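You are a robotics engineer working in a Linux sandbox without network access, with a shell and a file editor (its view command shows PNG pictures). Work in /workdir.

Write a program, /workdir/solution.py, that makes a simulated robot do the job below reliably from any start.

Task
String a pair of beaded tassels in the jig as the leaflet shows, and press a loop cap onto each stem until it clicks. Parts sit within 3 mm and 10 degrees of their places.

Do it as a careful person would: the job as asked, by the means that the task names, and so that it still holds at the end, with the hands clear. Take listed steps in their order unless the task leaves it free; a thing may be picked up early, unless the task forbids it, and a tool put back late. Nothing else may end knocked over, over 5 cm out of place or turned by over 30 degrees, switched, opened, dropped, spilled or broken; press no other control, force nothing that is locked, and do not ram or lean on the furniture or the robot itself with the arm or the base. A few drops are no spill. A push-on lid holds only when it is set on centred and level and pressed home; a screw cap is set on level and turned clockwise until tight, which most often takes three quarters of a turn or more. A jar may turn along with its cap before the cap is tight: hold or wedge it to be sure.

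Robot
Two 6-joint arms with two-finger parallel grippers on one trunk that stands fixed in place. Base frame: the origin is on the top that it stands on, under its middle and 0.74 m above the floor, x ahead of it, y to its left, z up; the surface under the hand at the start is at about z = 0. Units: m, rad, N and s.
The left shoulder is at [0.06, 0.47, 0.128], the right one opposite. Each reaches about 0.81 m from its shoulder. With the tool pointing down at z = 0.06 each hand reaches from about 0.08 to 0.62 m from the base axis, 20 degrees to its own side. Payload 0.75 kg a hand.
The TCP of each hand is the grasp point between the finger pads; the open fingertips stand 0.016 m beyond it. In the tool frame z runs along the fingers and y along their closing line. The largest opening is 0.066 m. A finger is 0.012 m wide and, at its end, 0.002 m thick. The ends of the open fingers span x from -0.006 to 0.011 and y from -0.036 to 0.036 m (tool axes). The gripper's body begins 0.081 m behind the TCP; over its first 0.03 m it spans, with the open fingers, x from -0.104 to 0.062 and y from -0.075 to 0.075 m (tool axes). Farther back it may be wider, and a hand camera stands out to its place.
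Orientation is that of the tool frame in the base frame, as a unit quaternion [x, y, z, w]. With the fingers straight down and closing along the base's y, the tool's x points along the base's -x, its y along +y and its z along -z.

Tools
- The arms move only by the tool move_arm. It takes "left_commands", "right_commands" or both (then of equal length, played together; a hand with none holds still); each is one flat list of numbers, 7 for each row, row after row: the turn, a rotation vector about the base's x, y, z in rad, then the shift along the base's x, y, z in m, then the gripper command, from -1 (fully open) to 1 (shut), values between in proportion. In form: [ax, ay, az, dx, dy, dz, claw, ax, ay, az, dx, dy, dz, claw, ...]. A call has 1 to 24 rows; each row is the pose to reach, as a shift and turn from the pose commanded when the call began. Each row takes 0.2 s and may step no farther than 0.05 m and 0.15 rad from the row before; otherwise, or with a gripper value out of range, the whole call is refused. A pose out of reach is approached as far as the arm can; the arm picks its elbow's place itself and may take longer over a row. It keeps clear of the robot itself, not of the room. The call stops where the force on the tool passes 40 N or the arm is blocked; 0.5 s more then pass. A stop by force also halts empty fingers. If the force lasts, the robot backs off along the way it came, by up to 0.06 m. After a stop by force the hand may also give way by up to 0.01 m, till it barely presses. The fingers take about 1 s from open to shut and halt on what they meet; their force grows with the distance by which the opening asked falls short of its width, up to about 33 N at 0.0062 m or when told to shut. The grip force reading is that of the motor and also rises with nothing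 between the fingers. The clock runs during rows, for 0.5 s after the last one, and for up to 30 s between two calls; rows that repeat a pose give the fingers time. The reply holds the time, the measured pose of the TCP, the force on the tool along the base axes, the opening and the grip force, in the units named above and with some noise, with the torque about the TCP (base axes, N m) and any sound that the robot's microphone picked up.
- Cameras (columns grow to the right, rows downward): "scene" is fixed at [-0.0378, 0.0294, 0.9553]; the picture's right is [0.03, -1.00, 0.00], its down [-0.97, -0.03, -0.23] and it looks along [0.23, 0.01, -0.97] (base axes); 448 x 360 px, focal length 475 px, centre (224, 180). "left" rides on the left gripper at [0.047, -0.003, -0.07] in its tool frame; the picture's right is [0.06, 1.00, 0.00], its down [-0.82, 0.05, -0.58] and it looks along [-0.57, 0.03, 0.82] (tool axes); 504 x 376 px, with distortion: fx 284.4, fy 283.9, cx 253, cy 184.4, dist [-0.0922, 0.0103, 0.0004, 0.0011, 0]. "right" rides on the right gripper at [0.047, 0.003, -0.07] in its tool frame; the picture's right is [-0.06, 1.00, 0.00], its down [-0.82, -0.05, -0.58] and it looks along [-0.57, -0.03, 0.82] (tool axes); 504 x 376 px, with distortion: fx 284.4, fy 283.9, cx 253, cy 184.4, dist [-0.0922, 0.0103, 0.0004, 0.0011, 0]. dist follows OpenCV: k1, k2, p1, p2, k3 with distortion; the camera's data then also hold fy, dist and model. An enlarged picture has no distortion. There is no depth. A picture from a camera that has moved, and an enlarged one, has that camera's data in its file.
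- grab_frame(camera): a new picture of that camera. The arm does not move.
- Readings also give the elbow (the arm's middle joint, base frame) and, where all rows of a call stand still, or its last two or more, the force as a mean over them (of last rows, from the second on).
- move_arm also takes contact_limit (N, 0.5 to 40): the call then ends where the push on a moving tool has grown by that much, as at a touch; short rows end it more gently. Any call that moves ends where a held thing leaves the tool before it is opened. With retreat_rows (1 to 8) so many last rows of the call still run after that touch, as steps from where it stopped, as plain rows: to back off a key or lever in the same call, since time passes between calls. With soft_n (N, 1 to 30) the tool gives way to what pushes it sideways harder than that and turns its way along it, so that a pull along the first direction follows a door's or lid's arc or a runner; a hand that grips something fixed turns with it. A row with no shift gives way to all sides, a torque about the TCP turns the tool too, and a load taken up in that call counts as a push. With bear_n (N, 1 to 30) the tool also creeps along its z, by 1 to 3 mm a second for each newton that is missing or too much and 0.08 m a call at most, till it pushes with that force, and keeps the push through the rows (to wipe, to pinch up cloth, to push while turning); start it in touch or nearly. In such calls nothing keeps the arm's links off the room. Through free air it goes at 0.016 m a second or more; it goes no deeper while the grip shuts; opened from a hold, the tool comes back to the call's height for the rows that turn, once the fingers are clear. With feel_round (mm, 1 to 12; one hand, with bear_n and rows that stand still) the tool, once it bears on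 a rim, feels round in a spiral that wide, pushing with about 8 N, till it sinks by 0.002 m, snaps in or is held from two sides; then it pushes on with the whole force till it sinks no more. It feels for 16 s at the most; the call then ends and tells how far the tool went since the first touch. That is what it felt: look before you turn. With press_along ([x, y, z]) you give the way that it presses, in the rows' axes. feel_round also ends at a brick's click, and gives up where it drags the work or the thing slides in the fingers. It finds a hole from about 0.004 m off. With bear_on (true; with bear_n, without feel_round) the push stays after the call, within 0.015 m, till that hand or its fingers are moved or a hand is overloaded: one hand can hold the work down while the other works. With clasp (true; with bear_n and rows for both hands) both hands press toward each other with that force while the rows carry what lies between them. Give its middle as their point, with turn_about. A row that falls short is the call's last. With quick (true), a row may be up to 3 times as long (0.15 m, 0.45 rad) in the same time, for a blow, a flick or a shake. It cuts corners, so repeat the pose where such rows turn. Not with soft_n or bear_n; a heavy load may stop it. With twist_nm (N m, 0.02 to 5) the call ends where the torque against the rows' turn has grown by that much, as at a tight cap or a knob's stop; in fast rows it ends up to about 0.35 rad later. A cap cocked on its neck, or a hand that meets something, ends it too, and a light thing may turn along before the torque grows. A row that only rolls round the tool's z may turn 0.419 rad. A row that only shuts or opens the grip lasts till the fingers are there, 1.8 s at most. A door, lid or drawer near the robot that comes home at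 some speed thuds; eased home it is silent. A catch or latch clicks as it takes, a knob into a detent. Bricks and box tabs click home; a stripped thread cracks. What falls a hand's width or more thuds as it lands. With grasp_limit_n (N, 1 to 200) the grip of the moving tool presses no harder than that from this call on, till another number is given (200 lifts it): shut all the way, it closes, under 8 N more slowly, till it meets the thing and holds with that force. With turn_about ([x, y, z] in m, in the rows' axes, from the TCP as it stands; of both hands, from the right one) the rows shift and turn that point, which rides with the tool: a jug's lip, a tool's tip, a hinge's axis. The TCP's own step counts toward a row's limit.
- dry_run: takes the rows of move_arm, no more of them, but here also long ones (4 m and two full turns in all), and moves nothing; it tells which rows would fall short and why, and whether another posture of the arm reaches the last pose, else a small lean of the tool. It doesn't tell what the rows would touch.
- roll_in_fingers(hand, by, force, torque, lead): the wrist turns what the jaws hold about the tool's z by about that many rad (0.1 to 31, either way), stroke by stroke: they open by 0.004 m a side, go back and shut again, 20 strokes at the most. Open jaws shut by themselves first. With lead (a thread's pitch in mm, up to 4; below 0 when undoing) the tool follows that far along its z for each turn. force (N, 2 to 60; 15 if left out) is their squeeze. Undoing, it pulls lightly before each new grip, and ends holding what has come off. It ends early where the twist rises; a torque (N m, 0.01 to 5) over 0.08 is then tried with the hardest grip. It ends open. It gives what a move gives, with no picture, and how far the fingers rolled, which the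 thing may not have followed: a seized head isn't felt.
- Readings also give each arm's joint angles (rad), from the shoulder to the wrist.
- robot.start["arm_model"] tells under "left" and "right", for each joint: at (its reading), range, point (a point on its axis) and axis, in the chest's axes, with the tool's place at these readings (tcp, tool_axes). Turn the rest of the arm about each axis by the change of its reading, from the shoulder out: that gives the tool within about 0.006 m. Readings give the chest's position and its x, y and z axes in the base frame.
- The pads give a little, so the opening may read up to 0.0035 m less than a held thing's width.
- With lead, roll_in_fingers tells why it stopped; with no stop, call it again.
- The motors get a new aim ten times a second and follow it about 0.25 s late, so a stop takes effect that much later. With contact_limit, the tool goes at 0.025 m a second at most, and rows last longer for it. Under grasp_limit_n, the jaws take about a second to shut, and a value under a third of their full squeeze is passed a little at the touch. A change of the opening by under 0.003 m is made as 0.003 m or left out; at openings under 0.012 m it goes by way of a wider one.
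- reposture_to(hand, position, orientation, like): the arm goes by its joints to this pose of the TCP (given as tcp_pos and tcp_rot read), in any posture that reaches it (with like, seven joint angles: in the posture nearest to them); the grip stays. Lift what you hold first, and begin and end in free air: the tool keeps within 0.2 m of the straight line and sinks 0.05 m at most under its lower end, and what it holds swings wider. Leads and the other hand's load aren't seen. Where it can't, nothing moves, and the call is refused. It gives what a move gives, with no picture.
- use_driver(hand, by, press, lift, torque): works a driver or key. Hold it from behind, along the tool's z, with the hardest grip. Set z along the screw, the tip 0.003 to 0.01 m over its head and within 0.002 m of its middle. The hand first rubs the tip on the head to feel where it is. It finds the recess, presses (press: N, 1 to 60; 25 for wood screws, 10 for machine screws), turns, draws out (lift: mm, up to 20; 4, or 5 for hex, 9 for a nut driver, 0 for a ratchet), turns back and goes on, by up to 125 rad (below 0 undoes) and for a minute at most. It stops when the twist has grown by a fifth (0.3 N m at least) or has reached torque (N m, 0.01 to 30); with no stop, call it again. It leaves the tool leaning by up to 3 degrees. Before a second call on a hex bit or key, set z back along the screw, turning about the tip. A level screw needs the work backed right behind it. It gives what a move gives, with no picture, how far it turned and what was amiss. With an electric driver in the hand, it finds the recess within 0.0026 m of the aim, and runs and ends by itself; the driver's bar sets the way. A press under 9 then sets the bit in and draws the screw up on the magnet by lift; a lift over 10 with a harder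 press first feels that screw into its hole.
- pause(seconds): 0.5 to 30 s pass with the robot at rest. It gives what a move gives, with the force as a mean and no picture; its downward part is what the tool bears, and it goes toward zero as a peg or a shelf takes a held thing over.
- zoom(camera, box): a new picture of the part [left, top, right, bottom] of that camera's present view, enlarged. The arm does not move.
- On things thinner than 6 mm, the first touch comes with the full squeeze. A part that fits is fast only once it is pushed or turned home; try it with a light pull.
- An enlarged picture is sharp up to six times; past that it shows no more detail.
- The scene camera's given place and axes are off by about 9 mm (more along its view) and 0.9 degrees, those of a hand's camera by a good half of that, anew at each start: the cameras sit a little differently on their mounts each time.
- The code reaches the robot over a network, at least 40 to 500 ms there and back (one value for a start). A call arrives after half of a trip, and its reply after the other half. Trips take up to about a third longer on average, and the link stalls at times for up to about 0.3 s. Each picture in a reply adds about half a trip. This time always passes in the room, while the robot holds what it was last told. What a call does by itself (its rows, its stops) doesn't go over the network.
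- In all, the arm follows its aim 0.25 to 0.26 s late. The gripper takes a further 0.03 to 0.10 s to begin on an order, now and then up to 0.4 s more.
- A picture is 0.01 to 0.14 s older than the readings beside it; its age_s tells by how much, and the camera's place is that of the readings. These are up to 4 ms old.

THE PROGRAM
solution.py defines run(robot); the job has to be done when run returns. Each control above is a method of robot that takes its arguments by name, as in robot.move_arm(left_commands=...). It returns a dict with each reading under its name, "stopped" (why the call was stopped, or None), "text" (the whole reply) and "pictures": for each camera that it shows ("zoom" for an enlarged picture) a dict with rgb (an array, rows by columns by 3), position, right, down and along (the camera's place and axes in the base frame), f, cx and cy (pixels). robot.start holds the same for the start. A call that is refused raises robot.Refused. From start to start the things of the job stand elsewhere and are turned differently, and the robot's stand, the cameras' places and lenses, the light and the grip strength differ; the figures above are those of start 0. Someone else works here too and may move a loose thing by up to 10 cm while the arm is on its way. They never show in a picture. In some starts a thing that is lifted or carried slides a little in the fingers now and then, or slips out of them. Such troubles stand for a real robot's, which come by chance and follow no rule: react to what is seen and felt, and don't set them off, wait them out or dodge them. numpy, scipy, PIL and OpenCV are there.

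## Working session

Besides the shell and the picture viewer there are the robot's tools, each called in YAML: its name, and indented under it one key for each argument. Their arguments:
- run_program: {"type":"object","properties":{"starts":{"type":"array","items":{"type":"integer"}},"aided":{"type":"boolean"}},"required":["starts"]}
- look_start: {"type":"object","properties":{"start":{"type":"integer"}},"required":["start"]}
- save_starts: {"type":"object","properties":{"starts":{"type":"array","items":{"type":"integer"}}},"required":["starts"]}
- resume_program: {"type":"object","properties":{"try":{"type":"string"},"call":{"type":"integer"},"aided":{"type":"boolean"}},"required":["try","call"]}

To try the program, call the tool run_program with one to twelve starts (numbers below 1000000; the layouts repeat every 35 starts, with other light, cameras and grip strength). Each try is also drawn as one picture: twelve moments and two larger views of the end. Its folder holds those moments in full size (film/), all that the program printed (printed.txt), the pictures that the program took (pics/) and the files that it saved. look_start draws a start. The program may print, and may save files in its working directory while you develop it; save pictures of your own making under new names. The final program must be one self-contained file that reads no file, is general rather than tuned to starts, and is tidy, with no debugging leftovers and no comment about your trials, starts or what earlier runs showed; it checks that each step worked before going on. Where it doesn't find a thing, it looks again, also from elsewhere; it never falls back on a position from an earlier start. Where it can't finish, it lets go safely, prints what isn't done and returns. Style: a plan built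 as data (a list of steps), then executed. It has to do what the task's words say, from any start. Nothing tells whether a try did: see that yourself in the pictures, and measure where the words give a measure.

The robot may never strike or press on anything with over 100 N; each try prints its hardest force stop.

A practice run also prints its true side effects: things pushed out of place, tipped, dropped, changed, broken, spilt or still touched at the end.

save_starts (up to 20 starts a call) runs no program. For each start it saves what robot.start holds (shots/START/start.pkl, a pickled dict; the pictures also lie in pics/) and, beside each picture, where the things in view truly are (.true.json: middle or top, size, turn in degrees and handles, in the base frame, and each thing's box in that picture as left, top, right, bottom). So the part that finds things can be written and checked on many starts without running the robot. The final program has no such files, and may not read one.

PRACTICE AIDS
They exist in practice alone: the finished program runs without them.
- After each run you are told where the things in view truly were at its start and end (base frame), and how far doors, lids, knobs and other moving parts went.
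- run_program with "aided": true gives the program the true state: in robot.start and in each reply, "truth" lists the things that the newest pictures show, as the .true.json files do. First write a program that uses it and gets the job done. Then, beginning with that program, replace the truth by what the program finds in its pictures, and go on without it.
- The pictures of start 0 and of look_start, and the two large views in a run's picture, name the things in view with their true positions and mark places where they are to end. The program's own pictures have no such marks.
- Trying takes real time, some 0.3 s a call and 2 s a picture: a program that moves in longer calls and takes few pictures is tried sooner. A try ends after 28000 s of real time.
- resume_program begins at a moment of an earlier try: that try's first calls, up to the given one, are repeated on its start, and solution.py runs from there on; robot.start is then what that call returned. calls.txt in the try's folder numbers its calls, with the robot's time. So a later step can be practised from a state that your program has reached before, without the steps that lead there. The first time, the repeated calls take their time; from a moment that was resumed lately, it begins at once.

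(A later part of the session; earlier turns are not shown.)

View /workdir/tmp/ends.png

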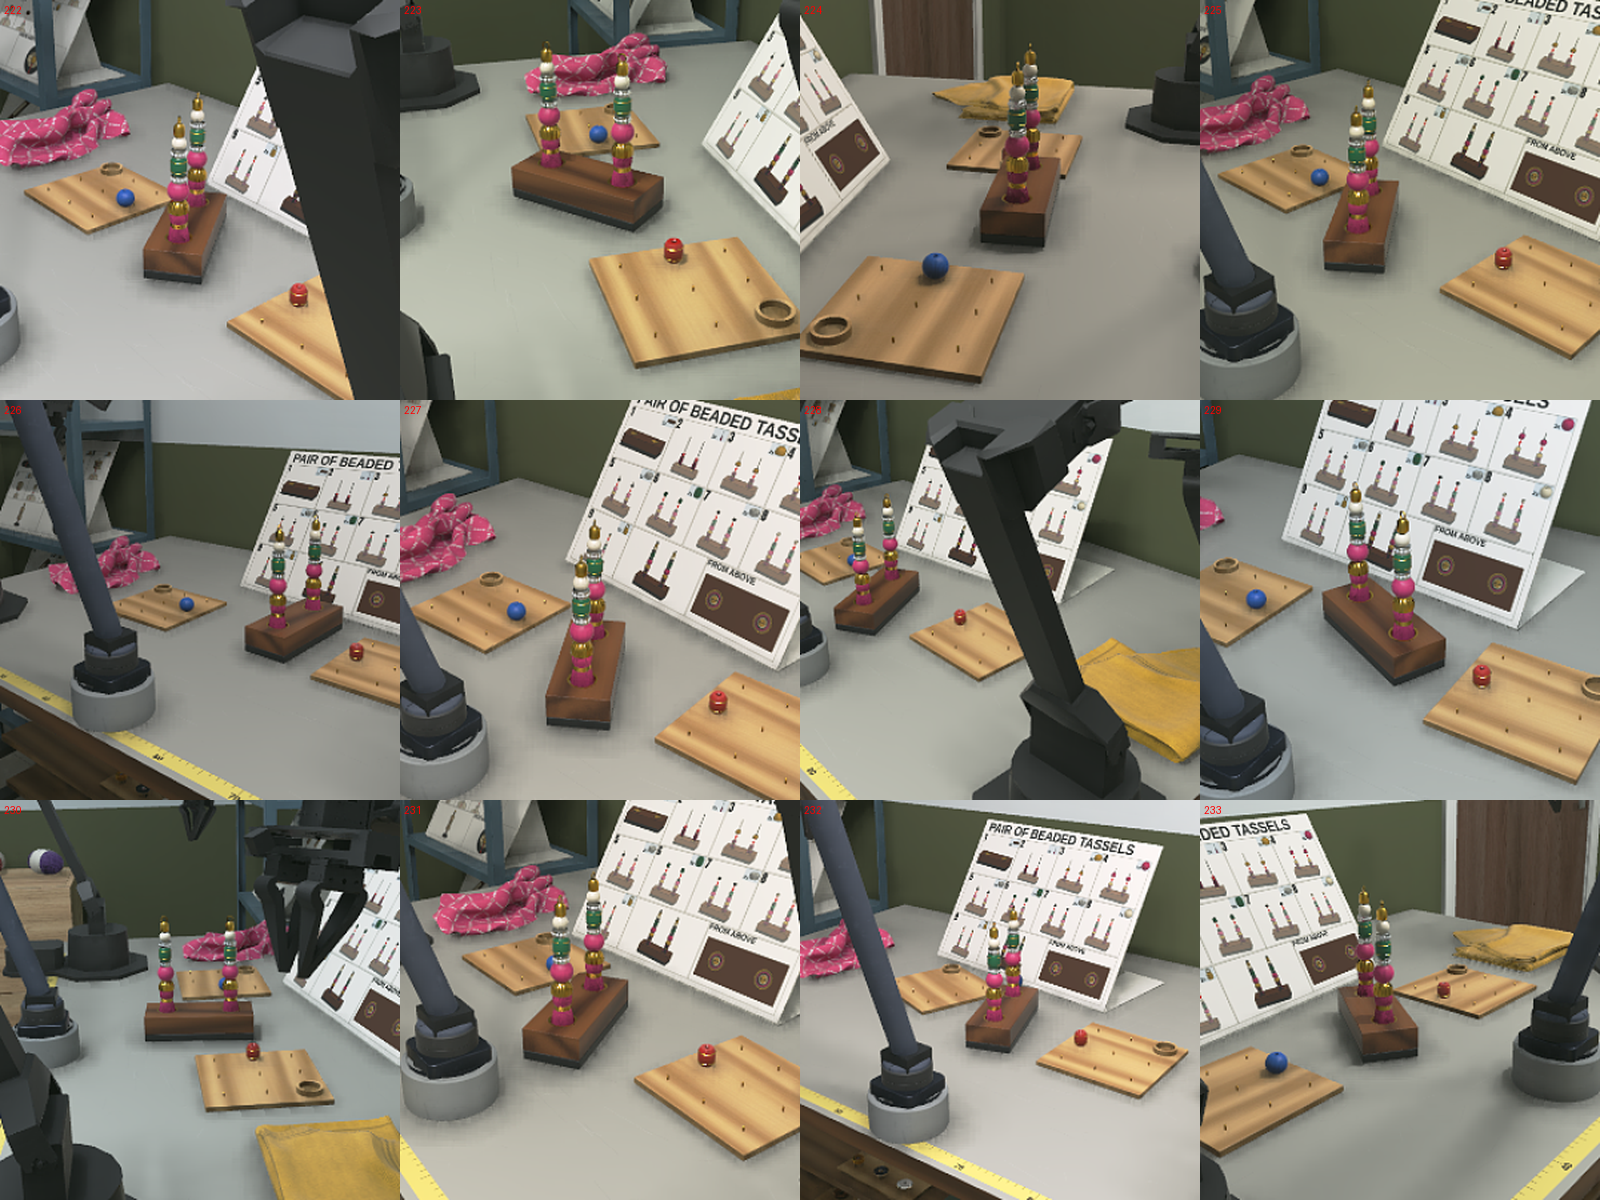

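View /workdir/tmp/ends2.png

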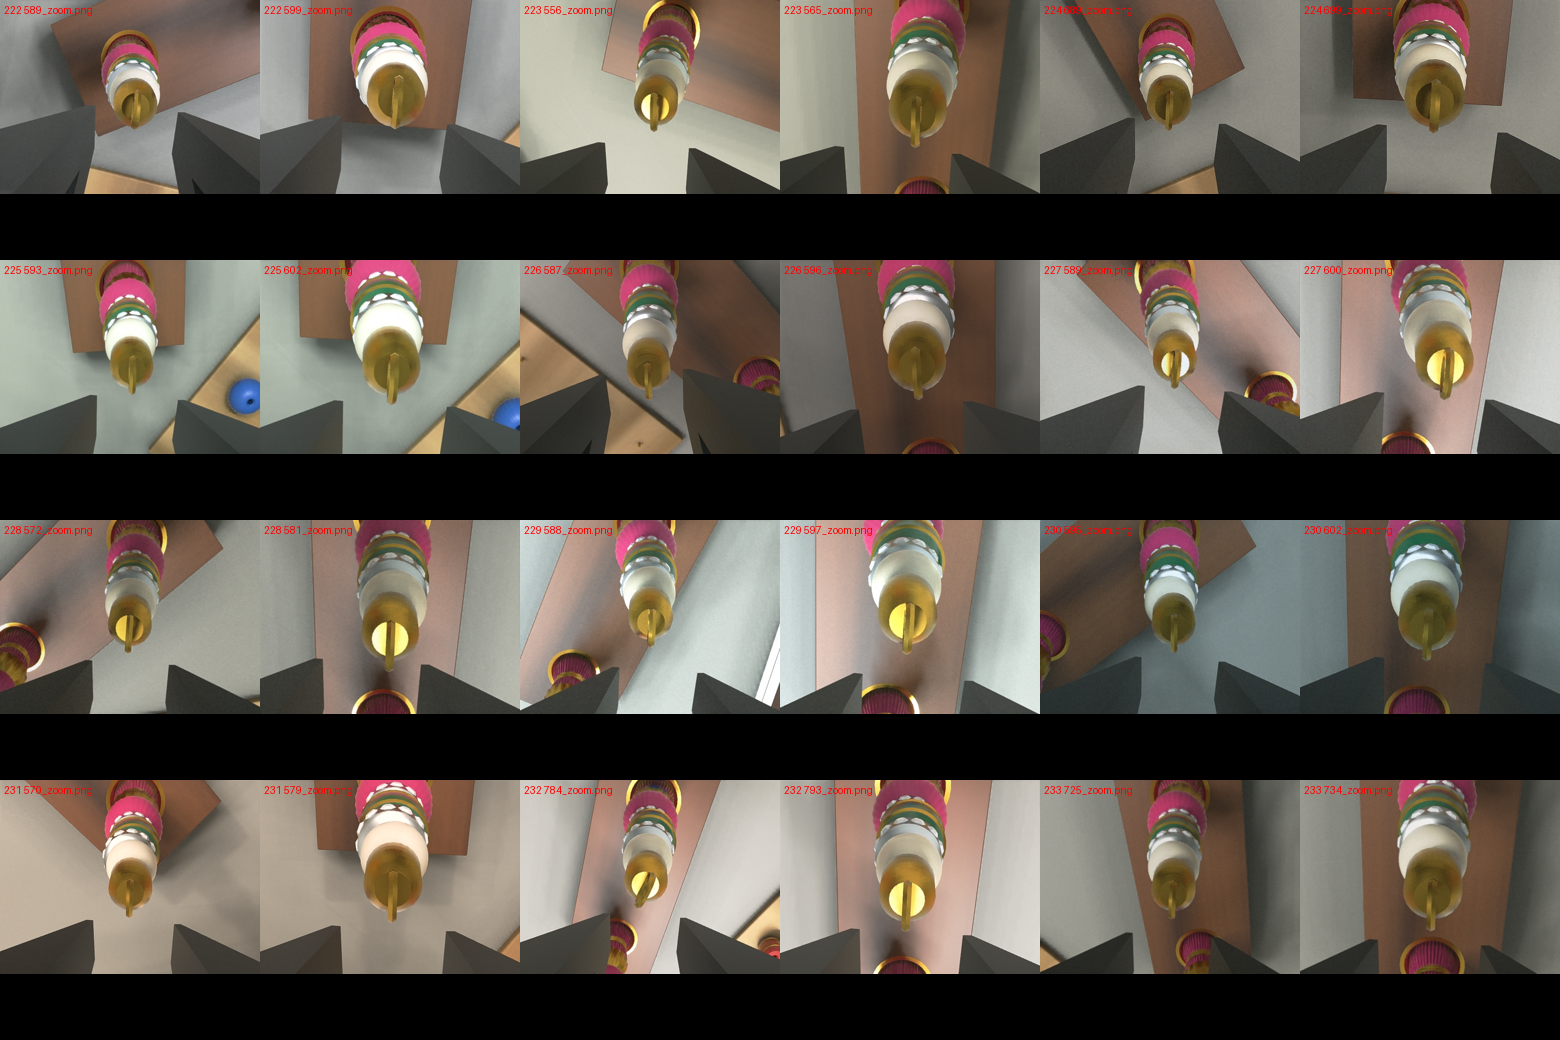

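run_program:
  starts: [234,235,236,237,238,239,240,241,242,243,244,245]

```text
start 234: the program ran to its end; ended at 813 s after 542 calls; force stops 0; side effects: none; picture: runs/044_start234/film.png
truly, at the start (base frame, m): tassel jig middle [0.198, -0.009, 0.021], turned 156.0 degrees; pink tassel middle [0.309, 0.311, 0.09], turned 90.0 degrees; brass bell cap middle [0.253, 0.311, 0.016], turned 90.0 degrees; pink silk ball middle [0.309, 0.255, 0.02], turned 90.0 degrees; stone spacer middle [0.111, 0.257, 0.005], turned -64.0 degrees; green drum bead middle [0.197, 0.186, 0.019], turned 149.0 degrees; stone spacer middle [0.309, 0.199, 0.013], turned 90.0 degrees; pearl bead middle [0.243, 0.258, 0.015], turned 172.0 degrees; pink tassel middle [0.309, -0.231, 0.09], turned 90.0 degrees; pink silk ball middle [0.197, -0.175, 0.02], turned 90.0 degrees; stone spacer middle [0.271, -0.197, 0.013], turned -168.0 degrees; green drum bead middle [0.309, -0.175, 0.019], turned 90.0 degrees; stone spacer middle [0.345, -0.127, 0.005], turned -15.0 degrees; pearl bead middle [0.162, -0.251, 0.007], turned -123.0 degrees; brass loop cap middle [0.265, 0.164, 0.01], turned -93.0 degrees; brass loop cap middle [0.266, -0.163, 0.015], turned 80.0 degrees
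truly, at the end (base frame, m): tassel jig middle [0.198, -0.009, 0.021], turned 156.0 degrees; pink tassel middle [0.152, 0.012, 0.096], turned 17.0 degrees; brass bell cap middle [0.152, 0.011, 0.084], turned 12.0 degrees; pink silk ball middle [0.152, 0.012, 0.103], turned 18.0 degrees; stone spacer middle [0.152, 0.011, 0.15], turned -106.0 degrees; green drum bead middle [0.152, 0.011, 0.135], turned 76.0 degrees; stone spacer middle [0.153, 0.012, 0.119], turned 18.0 degrees; pearl bead middle [0.152, 0.012, 0.162], turned 81.0 degrees; pink tassel middle [0.243, -0.029, 0.096], turned 105.0 degrees; brass bell cap middle [0.243, -0.029, 0.084], turned 96.0 degrees; pink silk ball middle [0.243, -0.029, 0.103], turned 84.0 degrees; stone spacer middle [0.243, -0.029, 0.119], turned -148.0 degrees; green drum bead middle [0.243, -0.029, 0.135], turned 104.0 degrees; stone spacer middle [0.243, -0.03, 0.15], turned 0.0 degrees; pearl bead middle [0.243, -0.029, 0.162], turned -119.0 degrees; brass loop cap middle [0.152, 0.012, 0.183], turned -24.0 degrees
Both tassels are strung and both caps have clicked.

start 235: the program ran to its end; ended at 1141 s after 706 calls; force stops 1, the hardest at 40 N; side effects: none; picture: runs/044_start235/film.png
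truly, at the start (base frame, m): tassel jig middle [0.258, -0.007, 0.021], turned 50.0 degrees; pink tassel middle [0.309, 0.261, 0.09], turned 90.0 degrees; brass bell cap middle [0.235, 0.199, 0.016], turned 86.0 degrees; pink silk ball middle [0.335, 0.211, 0.02], turned 50.0 degrees; stone spacer middle [0.16, 0.212, 0.009], turned -92.0 degrees; green drum bead middle [0.228, 0.263, 0.019], turned 17.0 degrees; stone spacer middle [0.317, 0.137, 0.013], turned -4.0 degrees; pearl bead middle [0.11, 0.229, 0.007], turned 23.0 degrees; pink tassel middle [0.309, -0.281, 0.09], turned 90.0 degrees; brass bell cap middle [0.162, -0.181, 0.012], turned -93.0 degrees; pink silk ball middle [0.176, -0.127, 0.012], turned -170.0 degrees; stone spacer middle [0.256, -0.215, 0.013], turned 133.0 degrees; green drum bead middle [0.261, -0.289, 0.019], turned -26.0 degrees; stone spacer middle [0.329, -0.152, 0.013], turned -130.0 degrees; pearl bead middle [0.206, -0.303, 0.015], turned -48.0 degrees; brass loop cap middle [0.163, 0.131, 0.01], turned -172.0 degrees
truly, at the end (base frame, m): tassel jig middle [0.259, -0.006, 0.021], turned 51.0 degrees; pink tassel middle [0.229, -0.045, 0.096], turned 22.0 degrees; brass bell cap middle [0.291, 0.032, 0.084], turned 62.0 degrees; pink silk ball middle [0.292, 0.033, 0.103], turned 28.0 degrees; stone spacer middle [0.291, 0.033, 0.15], turned 33.0 degrees; green drum bead middle [0.291, 0.033, 0.135], turned -12.0 degrees; stone spacer middle [0.291, 0.032, 0.119], turned -12.0 degrees; pearl bead middle [0.291, 0.033, 0.162], turned 98.0 degrees; pink tassel middle [0.291, 0.033, 0.096], turned 168.0 degrees; brass bell cap middle [0.228, -0.045, 0.084], turned -157.0 degrees; pink silk ball middle [0.228, -0.044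, 0.103], turned 89.0 degrees; stone spacer middle [0.229, -0.045, 0.119], turned 161.0 degrees; green drum bead middle [0.228, -0.044, 0.135], turned -6.0 degrees; stone spacer middle [0.228, -0.044, 0.15], turned -119.0 degrees; pearl bead middle [0.228, -0.045, 0.162], turned -14.0 degrees; brass loop cap middle [0.291, 0.033, 0.182], turned 51.0 degrees
Trouble on the right stem: a move was halted (stopped in row 5 (right hand): the force on the tool passed its limit at 40 N (the readings are from after the stop); the commanded pose is now the measured one).
Trouble on the right stem: the loop cap does not lie in the fingers as it should.
Both tassels are strung and both caps have clicked.

start 236: the program ran to its end; ended at 836 s after 573 calls; force stops 0; side effects: none; picture: runs/044_start236/film.png
truly, at the start (base frame, m): tassel jig middle [0.25, 0.014, 0.021], turned -36.0 degrees; pink tassel middle [0.309, 0.261, 0.09], turned 90.0 degrees; brass bell cap middle [0.281, 0.203, 0.016], turned 150.0 degrees; pink silk ball middle [0.378, 0.211, 0.012], turned 65.0 degrees; stone spacer middle [0.199, 0.218, 0.013], turned 14.0 degrees; green drum bead middle [0.211, 0.274, 0.019], turned 108.0 degrees; stone spacer middle [0.262, 0.297, 0.005], turned 180.0 degrees; pearl bead middle [0.162, 0.241, 0.007], turned -171.0 degrees; pink tassel middle [0.309, -0.281, 0.09], turned 90.0 degrees; brass bell cap middle [0.265, -0.316, 0.013], turned 23.0 degrees; pink silk ball middle [0.22, -0.229, 0.02], turned -1.0 degrees; stone spacer middle [0.197, -0.169, 0.013], turned 90.0 degrees; green drum bead middle [0.309, -0.225, 0.019], turned 90.0 degrees; stone spacer middle [0.309, -0.169, 0.013], turned 90.0 degrees; pearl bead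 middle [0.141, -0.209, 0.007], turned 20.0 degrees; brass loop cap middle [0.212, 0.119, 0.011], turned -100.0 degrees
truly, at the end (base frame, m): tassel jig middle [0.25, 0.014, 0.021], turned -36.0 degrees; pink tassel middle [0.209, 0.043, 0.096], turned 66.0 degrees; brass bell cap middle [0.209, 0.042, 0.084], turned 120.0 degrees; pink silk ball middle [0.209, 0.042, 0.103], turned 39.0 degrees; stone spacer middle [0.21, 0.042, 0.15], turned 5.0 degrees; green drum bead middle [0.21, 0.042, 0.135], turned 113.0 degrees; stone spacer middle [0.21, 0.043, 0.119], turned 170.0 degrees; pearl bead middle [0.209, 0.043, 0.162], turned 174.0 degrees; pink tassel middle [0.291, -0.015, 0.096], turned 86.0 degrees; brass bell cap middle [0.29, -0.015, 0.084], turned 150.0 degrees; pink silk ball middle [0.29, -0.015, 0.103], turned 47.0 degrees; stone spacer middle [0.291, -0.015, 0.15], turned 114.0 degrees; green drum bead middle [0.291, -0.015, 0.135], turned 150.0 degrees; stone spacer middle [0.291, -0.015, 0.119], turned -148.0 degrees; pearl bead middle [0.29, -0.015, 0.162], turned -84.0 degrees; brass loop cap middle [0.209, 0.043, 0.183], turned 144.0 degrees
Both tassels are strung and both caps have clicked.

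start 237: the program ran to its end; ended at 900 s after 541 calls; force stops 0; side effects: none; picture: runs/044_start237/film.png
truly, at the start (base frame, m): tassel jig middle [0.206, 0.099, 0.021], turned -1.0 degrees; pink tassel middle [0.309, 0.311, 0.09], turned 90.0 degrees; brass bell cap middle [0.262, 0.295, 0.016], turned -156.0 degrees; pink silk ball middle [0.309, 0.255, 0.02], turned 90.0 degrees; green drum bead middle [0.254, 0.353, 0.01], turned 170.0 degrees; stone spacer middle [0.341, 0.202, 0.009], turned 165.0 degrees; pearl bead middle [0.091, 0.301, 0.007], turned -165.0 degrees; pink tassel middle [0.308, -0.225, 0.09], turned 91.0 degrees; brass bell cap middle [0.252, -0.226, 0.016], turned 91.0 degrees; pink silk ball middle [0.194, -0.172, 0.02], turned 91.0 degrees; stone spacer middle [0.193, -0.116, 0.013], turned 91.0 degrees; green drum bead middle [0.306, -0.169, 0.019], turned 91.0 degrees; stone spacer middle [0.325, -0.122, 0.013], turned -54.0 degrees; pearl bead middle [0.208, -0.276, 0.008], turned -30.0 degrees; brass loop cap middle [0.25, -0.17, 0.02], turned 91.0 degrees; tassel leaflet middle [0.489, -0.032, 0.133], turned -93.0 degrees
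truly, at the end (base frame, m): tassel jig middle [0.206, 0.099, 0.021], turned -1.0 degrees; pink tassel middle [0.257, 0.098, 0.096], turned 100.0 degrees; brass bell cap middle [0.256, 0.098, 0.084], turned -158.0 degrees; pink silk ball middle [0.256, 0.098, 0.103], turned 67.0 degrees; stone spacer middle [0.257, 0.098, 0.119], turned -41.0 degrees; green drum bead middle [0.257, 0.098, 0.135], turned -86.0 degrees; stone spacer middle [0.257, 0.098, 0.15], turned 166.0 degrees; pearl bead middle [0.257, 0.098, 0.162], turned -125.0 degrees; pink tassel middle [0.156, 0.1, 0.096], turned 70.0 degrees; brass bell cap middle [0.156, 0.099, 0.084], turned -34.0 degrees; pink silk ball middle [0.157, 0.1, 0.103], turned -1.0 degrees; stone spacer middle [0.156, 0.099, 0.119], turned -76.0 degrees; green drum bead middle [0.156, 0.1, 0.135], turned 166.0 degrees; stone spacer middle [0.156, 0.1, 0.15], turned -162.0 degrees; pearl bead middle [0.156, 0.099, 0.162], turned 20.0 degrees; brass loop cap middle [0.257, 0.099, 0.183], turned 180.0 degrees
Both tassels are strung and both caps have clicked.

start 238: the program ran to its end; ended at 930 s after 591 calls; force stops 0; side effects: none; picture: runs/044_start238/film.png
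truly, at the start (base frame, m): tassel jig middle [0.295, -0.037, 0.021], turned 169.0 degrees; pink tassel middle [0.359, 0.261, 0.09], turned 90.0 degrees; brass bell cap middle [0.303, 0.261, 0.016], turned 90.0 degrees; pink silk ball middle [0.359, 0.205, 0.02], turned 90.0 degrees; stone spacer middle [0.211, 0.233, 0.005], turned -55.0 degrees; green drum bead middle [0.298, 0.108, 0.011], turned 111.0 degrees; stone spacer middle [0.395, 0.156, 0.005], turned 61.0 degrees; pearl bead middle [0.272, 0.212, 0.015], turned 107.0 degrees; pink tassel middle [0.362, -0.284, 0.09], turned 90.0 degrees; brass bell cap middle [0.306, -0.284, 0.016], turned 90.0 degrees; pink silk ball middle [0.225, -0.126, 0.012], turned -86.0 degrees; stone spacer middle [0.251, -0.172, 0.013], turned 90.0 degrees; green drum bead middle [0.363, -0.228, 0.019], turned 90.0 degrees; stone spacer middle [0.385, -0.15, 0.013], turned 149.0 degrees; pearl bead middle [0.224, -0.296, 0.015], turned 163.0 degrees; brass loop cap middle [0.338, 0.143, 0.015], turned -128.0 degrees
truly, at the end (base frame, m): tassel jig middle [0.295, -0.037, 0.021], turned 169.0 degrees; pink tassel middle [0.246, -0.028, 0.096], turned 28.0 degrees; brass bell cap middle [0.246, -0.027, 0.084], turned 136.0 degrees; pink silk ball middle [0.246, -0.027, 0.103], turned 65.0 degrees; stone spacer middle [0.246, -0.028, 0.15], turned -83.0 degrees; green drum bead middle [0.246, -0.028, 0.135], turned 96.0 degrees; stone spacer middle [0.246, -0.028, 0.119], turned 24.0 degrees; pearl bead middle [0.246, -0.029, 0.162], turned 48.0 degrees; pink tassel middle [0.344, -0.046, 0.096], turned 104.0 degrees; brass bell cap middle [0.344, -0.046, 0.084], turned 26.0 degrees; pink silk ball middle [0.344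, -0.046, 0.103], turned -129.0 degrees; stone spacer middle [0.344, -0.047, 0.119], turned 117.0 degrees; green drum bead middle [0.344, -0.047, 0.135], turned 153.0 degrees; stone spacer middle [0.343, -0.047, 0.15], turned -117.0 degrees; pearl bead middle [0.343, -0.047, 0.162], turned 33.0 degrees; brass loop cap middle [0.246, -0.028, 0.182], turned 169.0 degrees
Both tassels are strung and both caps have clicked.

start 239: the program ran to its end; ended at 962 s after 553 calls; force stops 0; side effects: none; picture: runs/044_start239/film.png
truly, at the start (base frame, m): tassel jig middle [0.295, -0.101, 0.021], turned 6.0 degrees; pink tassel middle [0.359, 0.211, 0.09], turned 90.0 degrees; brass bell cap middle [0.293, 0.23, 0.016], turned -4.0 degrees; pink silk ball middle [0.359, 0.155, 0.02], turned 90.0 degrees; stone spacer middle [0.264, 0.166, 0.013], turned -52.0 degrees; green drum bead middle [0.247, 0.211, 0.019], turned 90.0 degrees; stone spacer middle [0.359, 0.099, 0.013], turned 90.0 degrees; pearl bead middle [0.122, 0.189, 0.007], turned -131.0 degrees; pink tassel middle [0.359, -0.331, 0.09], turned 90.0 degrees; brass bell cap middle [0.299, -0.367, 0.012], turned -161.0 degrees; pink silk ball middle [0.247, -0.275, 0.02], turned 90.0 degrees; stone spacer middle [0.313, -0.176, 0.005], turned 117.0 degrees; green drum bead middle [0.354, -0.255, 0.019], turned 10.0 degrees; stone spacer middle [0.382, -0.194, 0.013], turned 144.0 degrees; pearl bead middle [0.247, -0.331, 0.015], turned 90.0 degrees; brass loop cap middle [0.231, 0.115, 0.015], turned -26.0 degrees
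truly, at the end (base frame, m): tassel jig middle [0.295, -0.101, 0.021], turned 6.0 degrees; pink tassel middle [0.246, -0.106, 0.096], turned 28.0 degrees; brass bell cap middle [0.246, -0.106, 0.084], turned 14.0 degrees; pink silk ball middle [0.246, -0.106, 0.103], turned 63.0 degrees; stone spacer middle [0.247, -0.105, 0.119], turned -99.0 degrees; green drum bead middle [0.247, -0.106, 0.135], turned -9.0 degrees; stone spacer middle [0.246, -0.106, 0.15], turned 92.0 degrees; pearl bead middle [0.247, -0.106, 0.162], turned -19.0 degrees; pink tassel middle [0.345, -0.096, 0.096], turned 122.0 degrees; brass bell cap middle [0.344, -0.096, 0.084], turned -63.0 degrees; pink silk ball middle [0.345, -0.096, 0.103], turned 109.0 degrees; stone spacer middle [0.344, -0.096, 0.119], turned 134.0 degrees; green drum bead middle [0.344, -0.096, 0.135], turned 26.0 degrees; stone spacer middle [0.344, -0.096, 0.15], turned 164.0 degrees; pearl bead middle [0.345, -0.095, 0.162], turned 105.0 degrees; brass loop cap middle [0.246, -0.106, 0.182], turned -175.0 degrees
Both tassels are strung and both caps have clicked.

start 240: the program ran to its end; ended at 936 s after 522 calls; force stops 0; side effects: none; picture: runs/044_start240/film.png
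truly, at the start (base frame, m): tassel jig middle [0.233, 0.04, 0.021], turned -90.0 degrees; pink tassel middle [0.309, 0.311, 0.09], turned 90.0 degrees; brass bell cap middle [0.189, 0.237, 0.016], turned 162.0 degrees; pink silk ball middle [0.309, 0.255, 0.02], turned 90.0 degrees; stone spacer middle [0.242, 0.258, 0.013], turned 138.0 degrees; green drum bead middle [0.197, 0.311, 0.019], turned 90.0 degrees; stone spacer middle [0.342, 0.175, 0.009], turned -140.0 degrees; pearl bead middle [0.093, 0.28, 0.007], turned -166.0 degrees; pink tassel middle [0.307, -0.247, 0.09], turned 88.0 degrees; brass bell cap middle [0.251, -0.245, 0.016], turned 88.0 degrees; pink silk ball middle [0.207, -0.155, 0.02], turned -128.0 degrees; stone spacer middle [0.267, -0.075, 0.005], turned 36.0 degrees; green drum bead middle [0.319, -0.198, 0.019], turned 119.0 degrees; stone spacer middle [0.311, -0.135, 0.013], turned 88.0 degrees; pearl bead middle [0.195, -0.243, 0.015], turned 88.0 degrees; brass loop cap middle [0.277, -0.19, 0.015], turned 103.0 degrees
truly, at the end (base frame, m): tassel jig middle [0.233, 0.04, 0.021], turned -90.0 degrees; pink tassel middle [0.233, 0.09, 0.096], turned 69.0 degrees; brass bell cap middle [0.233, 0.09, 0.084], turned 167.0 degrees; pink silk ball middle [0.233, 0.09, 0.103], turned 54.0 degrees; stone spacer middle [0.233, 0.089, 0.119], turned 119.0 degrees; green drum bead middle [0.232, 0.089, 0.135], turned 77.0 degrees; stone spacer middle [0.233, 0.089, 0.15], turned -175.0 degrees; pearl bead middle [0.233, 0.089, 0.162], turned -151.0 degrees; pink tassel middle [0.233, -0.01, 0.096], turned 153.0 degrees; brass bell cap middle [0.234, -0.01, 0.084], turned 88.0 degrees; pink silk ball middle [0.233, -0.01, 0.103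], turned -131.0 degrees; stone spacer middle [0.234, -0.01, 0.15], turned 36.0 degrees; green drum bead middle [0.234, -0.01, 0.135], turned 149.0 degrees; stone spacer middle [0.234, -0.01, 0.119], turned 113.0 degrees; pearl bead middle [0.234, -0.01, 0.162], turned 130.0 degrees; brass loop cap middle [0.233, 0.09, 0.182], turned -90.0 degrees
Both tassels are strung and both caps have clicked.

start 241: the program ran to its end; ended at 878 s after 560 calls; force stops 0; side effects: none; picture: runs/044_start241/film.png
truly, at the start (base frame, m): tassel jig middle [0.191, 0.058, 0.021], turned 60.0 degrees; pink tassel middle [0.309, 0.311, 0.09], turned 90.0 degrees; brass bell cap middle [0.253, 0.311, 0.016], turned 90.0 degrees; pink silk ball middle [0.309, 0.255, 0.02], turned 90.0 degrees; green drum bead middle [0.197, 0.311, 0.019], turned 90.0 degrees; stone spacer middle [0.341, 0.194, 0.009], turned 141.0 degrees; pearl bead middle [0.253, 0.255, 0.015], turned 90.0 degrees; pink tassel middle [0.309, -0.231, 0.09], turned 90.0 degrees; brass bell cap middle [0.236, -0.266, 0.013], turned 80.0 degrees; pink silk ball middle [0.189, -0.078, 0.012], turned -81.0 degrees; stone spacer middle [0.176, -0.186, 0.013], turned 174.0 degrees; green drum bead middle [0.304, -0.165, 0.019], turned 65.0 degrees; stone spacer middle [0.307, -0.087, 0.009], turned -37.0 degrees; pearl bead middle [0.179, -0.277, 0.008], turned 42.0 degrees; brass loop cap middle [0.176, 0.213, 0.015], turned 94.0 degrees; brass loop cap middle [0.228, -0.077, 0.007], turned 84.0 degrees
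truly, at the end (base frame, m): tassel jig middle [0.191, 0.058, 0.021], turned 60.0 degrees; pink tassel middle [0.217, 0.101, 0.096], turned 64.0 degrees; brass bell cap middle [0.217, 0.101, 0.084], turned 64.0 degrees; pink silk ball middle [0.216, 0.102, 0.103], turned 68.0 degrees; stone spacer middle [0.217, 0.1, 0.15], turned -23.0 degrees; green drum bead middle [0.217, 0.101, 0.135], turned 76.0 degrees; stone spacer middle [0.216, 0.1, 0.119], turned 108.0 degrees; pearl bead middle [0.217, 0.101, 0.162], turned 79.0 degrees; pink tassel middle [0.165, 0.015, 0.096], turned 112.0 degrees; brass bell cap middle [0.166, 0.015, 0.084], turned -33.0 degrees; pink silk ball middle [0.166, 0.015, 0.103], turned -151.0 degrees; stone spacer middle [0.166, 0.016, 0.119], turned 148.0 degrees; green drum bead middle [0.166, 0.015, 0.135], turned 116.0 degrees; stone spacer middle [0.166, 0.015, 0.15], turned -28.0 degrees; pearl bead middle [0.165, 0.015, 0.162], turned 87.0 degrees; brass loop cap middle [0.217, 0.101, 0.182], turned 60.0 degrees
Both tassels are strung and both caps have clicked.

start 242: the program ran to its end; ended at 925 s after 600 calls; force stops 0; side effects: none; picture: runs/044_start242/film.png
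truly, at the start (base frame, m): tassel jig middle [0.265, 0.114, 0.021], turned 19.0 degrees; pink tassel middle [0.359, 0.361, 0.09], turned 90.0 degrees; brass bell cap middle [0.295, 0.387, 0.016], turned -165.0 degrees; pink silk ball middle [0.359, 0.305, 0.02], turned 90.0 degrees; stone spacer middle [0.213, 0.354, 0.008], turned 21.0 degrees; green drum bead middle [0.246, 0.268, 0.019], turned -83.0 degrees; stone spacer middle [0.359, 0.249, 0.013], turned 90.0 degrees; pearl bead middle [0.107, 0.305, 0.007], turned -96.0 degrees; pink tassel middle [0.359, -0.181, 0.09], turned 90.0 degrees; brass bell cap middle [0.379, -0.116, 0.016], turned 174.0 degrees; pink silk ball middle [0.26, -0.139, 0.02], turned -21.0 degrees; stone spacer middle [0.261, -0.051, 0.013], turned 63.0 degrees; green drum bead middle [0.249, -0.218, 0.011], turned 171.0 degrees; stone spacer middle [0.354, -0.05, 0.013], turned 39.0 degrees; pearl bead middle [0.247, -0.181, 0.015], turned 90.0 degrees; brass loop cap middle [0.262, 0.227, 0.015], turned -38.0 degrees
truly, at the end (base frame, m): tassel jig middle [0.265, 0.114, 0.021], turned 19.0 degrees; pink tassel middle [0.312, 0.13, 0.096], turned 62.0 degrees; brass bell cap middle [0.312, 0.13, 0.084], turned 169.0 degrees; pink silk ball middle [0.312, 0.13, 0.103], turned 61.0 degrees; stone spacer middle [0.312, 0.131, 0.15], turned 83.0 degrees; green drum bead middle [0.312, 0.13, 0.135], turned -97.0 degrees; stone spacer middle [0.312, 0.13, 0.119], turned 72.0 degrees; pearl bead middle [0.312, 0.13, 0.162], turned -82.0 degrees; pink tassel middle [0.218, 0.097, 0.096], turned 132.0 degrees; brass bell cap middle [0.218, 0.098, 0.084], turned 96.0 degrees; pink silk ball middle [0.218, 0.097, 0.103], turned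 49.0 degrees; stone spacer middle [0.219, 0.097, 0.119], turned 59.0 degrees; green drum bead middle [0.218, 0.098, 0.135], turned 167.0 degrees; stone spacer middle [0.218, 0.097, 0.15], turned 24.0 degrees; pearl bead middle [0.218, 0.097, 0.162], turned 133.0 degrees; brass loop cap middle [0.312, 0.13, 0.182], turned -161.0 degrees
Both tassels are strung and both caps have clicked.

start 243: the program ran to its end; ended at 936 s after 560 calls; force stops 0; side effects: none; picture: runs/044_start243/film.png
truly, at the start (base frame, m): tassel jig middle [0.238, -0.029, 0.021], turned -171.0 degrees; pink tassel middle [0.359, 0.261, 0.09], turned 90.0 degrees; brass bell cap middle [0.303, 0.261, 0.016], turned 90.0 degrees; pink silk ball middle [0.359, 0.205, 0.02], turned 90.0 degrees; stone spacer middle [0.154, 0.235, 0.005], turned 47.0 degrees; green drum bead middle [0.247, 0.261, 0.019], turned 90.0 degrees; stone spacer middle [0.359, 0.149, 0.013], turned 90.0 degrees; pearl bead middle [0.229, 0.218, 0.015], turned -131.0 degrees; pink tassel middle [0.359, -0.281, 0.09], turned 90.0 degrees; brass bell cap middle [0.303, -0.281, 0.016], turned 90.0 degrees; pink silk ball middle [0.251, -0.126, 0.012], turned 137.0 degrees; stone spacer middle [0.246, -0.192, 0.013], turned -60.0 degrees; green drum bead middle [0.253, -0.29, 0.019], turned 104.0 degrees; stone spacer middle [0.365, -0.133, 0.005], turned -27.0 degrees; pearl bead middle [0.204, -0.23, 0.008], turned 51.0 degrees; brass loop cap middle [0.234, 0.107, 0.007], turned -57.0 degrees
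truly, at the end (base frame, m): tassel jig middle [0.238, -0.029, 0.021], turned -171.0 degrees; pink tassel middle [0.288, -0.021, 0.096], turned 70.0 degrees; brass bell cap middle [0.287, -0.021, 0.084], turned 154.0 degrees; pink silk ball middle [0.288, -0.02, 0.103], turned 27.0 degrees; stone spacer middle [0.288, -0.02, 0.15], turned 38.0 degrees; green drum bead middle [0.288, -0.02, 0.135], turned 52.0 degrees; stone spacer middle [0.288, -0.02, 0.119], turned 32.0 degrees; pearl bead middle [0.287, -0.021, 0.162], turned -111.0 degrees; pink tassel middle [0.189, -0.036, 0.096], turned 117.0 degrees; brass bell cap middle [0.189, -0.036, 0.084], turned 120.0 degrees; pink silk ball middle [0.189, -0.036, 0.103], turned 142.0 degrees; stone spacer middle [0.189, -0.036, 0.119], turned -35.0 degrees; green drum bead middle [0.189, -0.036, 0.135], turned 145.0 degrees; stone spacer middle [0.189, -0.036, 0.15], turned 4.0 degrees; pearl bead middle [0.189, -0.036, 0.162], turned -56.0 degrees; brass loop cap middle [0.288, -0.02, 0.183], turned 9.0 degrees
Both tassels are strung and both caps have clicked.

start 244: the program ran to its end; ended at 1135 s after 607 calls; force stops 0; side effects: none; picture: runs/044_start244/film.png
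truly, at the start (base frame, m): tassel jig middle [0.241, 0.145, 0.021], turned -158.0 degrees; pink tassel middle [0.309, 0.361, 0.09], turned 90.0 degrees; brass bell cap middle [0.253, 0.361, 0.016], turned 90.0 degrees; pink silk ball middle [0.318, 0.245, 0.02], turned -95.0 degrees; stone spacer middle [0.109, 0.338, 0.005], turned -154.0 degrees; green drum bead middle [0.197, 0.361, 0.019], turned 90.0 degrees; stone spacer middle [0.161, 0.359, 0.005], turned -80.0 degrees; pearl bead middle [0.253, 0.305, 0.015], turned 90.0 degrees; pink tassel middle [0.309, -0.181, 0.09], turned 90.0 degrees; brass bell cap middle [0.253, -0.181, 0.016], turned 90.0 degrees; pink silk ball middle [0.212, -0.137, 0.02], turned -45.0 degrees; stone spacer middle [0.177, -0.036, 0.009], turned -57.0 degrees; green drum bead middle [0.35, -0.096, 0.01], turned 92.0 degrees; stone spacer middle [0.334, -0.033, 0.005], turned 23.0 degrees; pearl bead middle [0.18, -0.188, 0.015], turned 110.0 degrees; brass loop cap middle [0.182, 0.274, 0.014], turned -69.0 degrees
truly, at the end (base frame, m): tassel jig middle [0.241, 0.145, 0.021], turned -158.0 degrees; pink tassel middle [0.288, 0.163, 0.096], turned 61.0 degrees; brass bell cap middle [0.288, 0.164, 0.084], turned 72.0 degrees; pink silk ball middle [0.287, 0.163, 0.104], turned -111.0 degrees; stone spacer middle [0.05, 0.329, 0.005], turned -149.0 degrees; green drum bead middle [0.287, 0.163, 0.135], turned 106.0 degrees; stone spacer middle [0.287, 0.163, 0.12], turned -49.0 degrees; pearl bead middle [0.26, 0.304, 0.015], turned 88.0 degrees; pink tassel middle [0.194, 0.126, 0.096], turned 154.0 degrees; brass bell cap middle [0.195, 0.127, 0.084], turned -24.0 degrees; pink silk ball middle [0.194, 0.127, 0.104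], turned 13.0 degrees; stone spacer middle [0.194, 0.126, 0.151], turned -64.0 degrees; green drum bead middle [0.194, 0.127, 0.135], turned 113.0 degrees; stone spacer middle [0.195, 0.127, 0.12], turned 7.0 degrees; pearl bead middle [0.179, -0.189, 0.015], turned 110.0 degrees; brass loop cap middle [0.201, 0.259, 0.015], turned 106.0 degrees
Trouble on the left stem: a move was halted (left hand out of reach, approached as far as the arm can: row 5 (row 5: the arm would meet the robot's body; short by 0.003 m and 0.017 rad)).
Trouble on the left stem: no stone spacer could be found and taken.
Trouble on the left stem: no stone spacer could be found and taken.
Trouble on the left stem: no stone spacer could be found and taken.
Trouble on the left stem: no stone spacer could be found and taken.
Trouble on the left stem: no stone spacer could be found and taken.
Trouble on the left stem: no stone spacer could be found and taken.
Trouble on the left stem: no stone spacer could be found and taken.
Trouble on the right stem: no pearl could be found and taken.
Trouble on the right stem: no pearl could be found and taken.
Trouble on the right stem: no pearl could be found and taken.
Trouble on the right stem: no pearl could be found and taken.
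Trouble on the right stem: no pearl could be found and taken.
Trouble on the right stem: no pearl could be found and taken.
Trouble on the right stem: no pearl could be found and taken.
Not done on the left stem: set the stone spacer in place.
Not done on the left stem: set the pearl in place.
Not done on the right stem: set the pearl in place.
Not done on the right stem: set the loop cap on.
Not done on the right stem: turn the loop and press the cap home.
Not done on the left stem: set the loop cap on.
Not done on the left stem: turn the loop and press the cap home.

start 245: the program ran to its end; ended at 993 s after 561 calls; force stops 0; side effects: none; picture: runs/044_start245/film.png
truly, at the start (base frame, m): tassel jig middle [0.235, -0.016, 0.021], turned -4.0 degrees; pink tassel middle [0.309, 0.311, 0.09], turned 90.0 degrees; brass bell cap middle [0.163, 0.329, 0.013], turned 24.0 degrees; stone spacer middle [0.209, 0.268, 0.013], turned -146.0 degrees; green drum bead middle [0.17, 0.157, 0.011], turned 159.0 degrees; stone spacer middle [0.343, 0.215, 0.008], turned -29.0 degrees; pearl bead middle [0.253, 0.255, 0.015], turned 90.0 degrees; pink tassel middle [0.309, -0.231, 0.09], turned 90.0 degrees; brass bell cap middle [0.253, -0.231, 0.016], turned 90.0 degrees; pink silk ball middle [0.231, -0.189, 0.02], turned 3.0 degrees; stone spacer middle [0.175, -0.163, 0.013], turned -81.0 degrees; green drum bead middle [0.313, -0.151, 0.019], turned 27.0 degrees; stone spacer middle [0.161, -0.247, 0.005], turned 127.0 degrees; pearl bead middle [0.197, -0.231, 0.015], turned 90.0 degrees; brass loop cap middle [0.131, 0.203, 0.007], turned 16.0 degrees; brass loop cap middle [0.238, -0.077, 0.006], turned 44.0 degrees
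truly, at the end (base frame, m): tassel jig middle [0.235, -0.016, 0.021], turned -4.0 degrees; pink tassel middle [0.185, -0.013, 0.096], turned 28.0 degrees; brass bell cap middle [0.185, -0.013, 0.084], turned 62.0 degrees; pink silk ball middle [0.185, -0.013, 0.103], turned 11.0 degrees; stone spacer middle [0.185, -0.013, 0.119], turned 130.0 degrees; green drum bead middle [0.185, -0.013, 0.135], turned 64.0 degrees; stone spacer middle [0.185, -0.012, 0.15], turned -104.0 degrees; pearl bead middle [0.185, -0.012, 0.162], turned -1.0 degrees; pink tassel middle [0.284, -0.019, 0.096], turned 77.0 degrees; brass bell cap middle [0.285, -0.018, 0.084], turned 42.0 degrees; pink silk ball middle [0.285, -0.018, 0.103], turned 6.0 degrees; stone spacer middle [0.284, -0.019, 0.119], turned -102.0 degrees; green drum bead middle [0.285, -0.018, 0.135], turned 114.0 degrees; stone spacer middle [0.284, -0.019, 0.15], turned 89.0 degrees; pearl bead middle [0.284, -0.019, 0.162], turned 114.0 degrees; brass loop cap middle [0.185, -0.013, 0.183], turned -4.0 degrees
Both tassels are strung and both caps have clicked.
```

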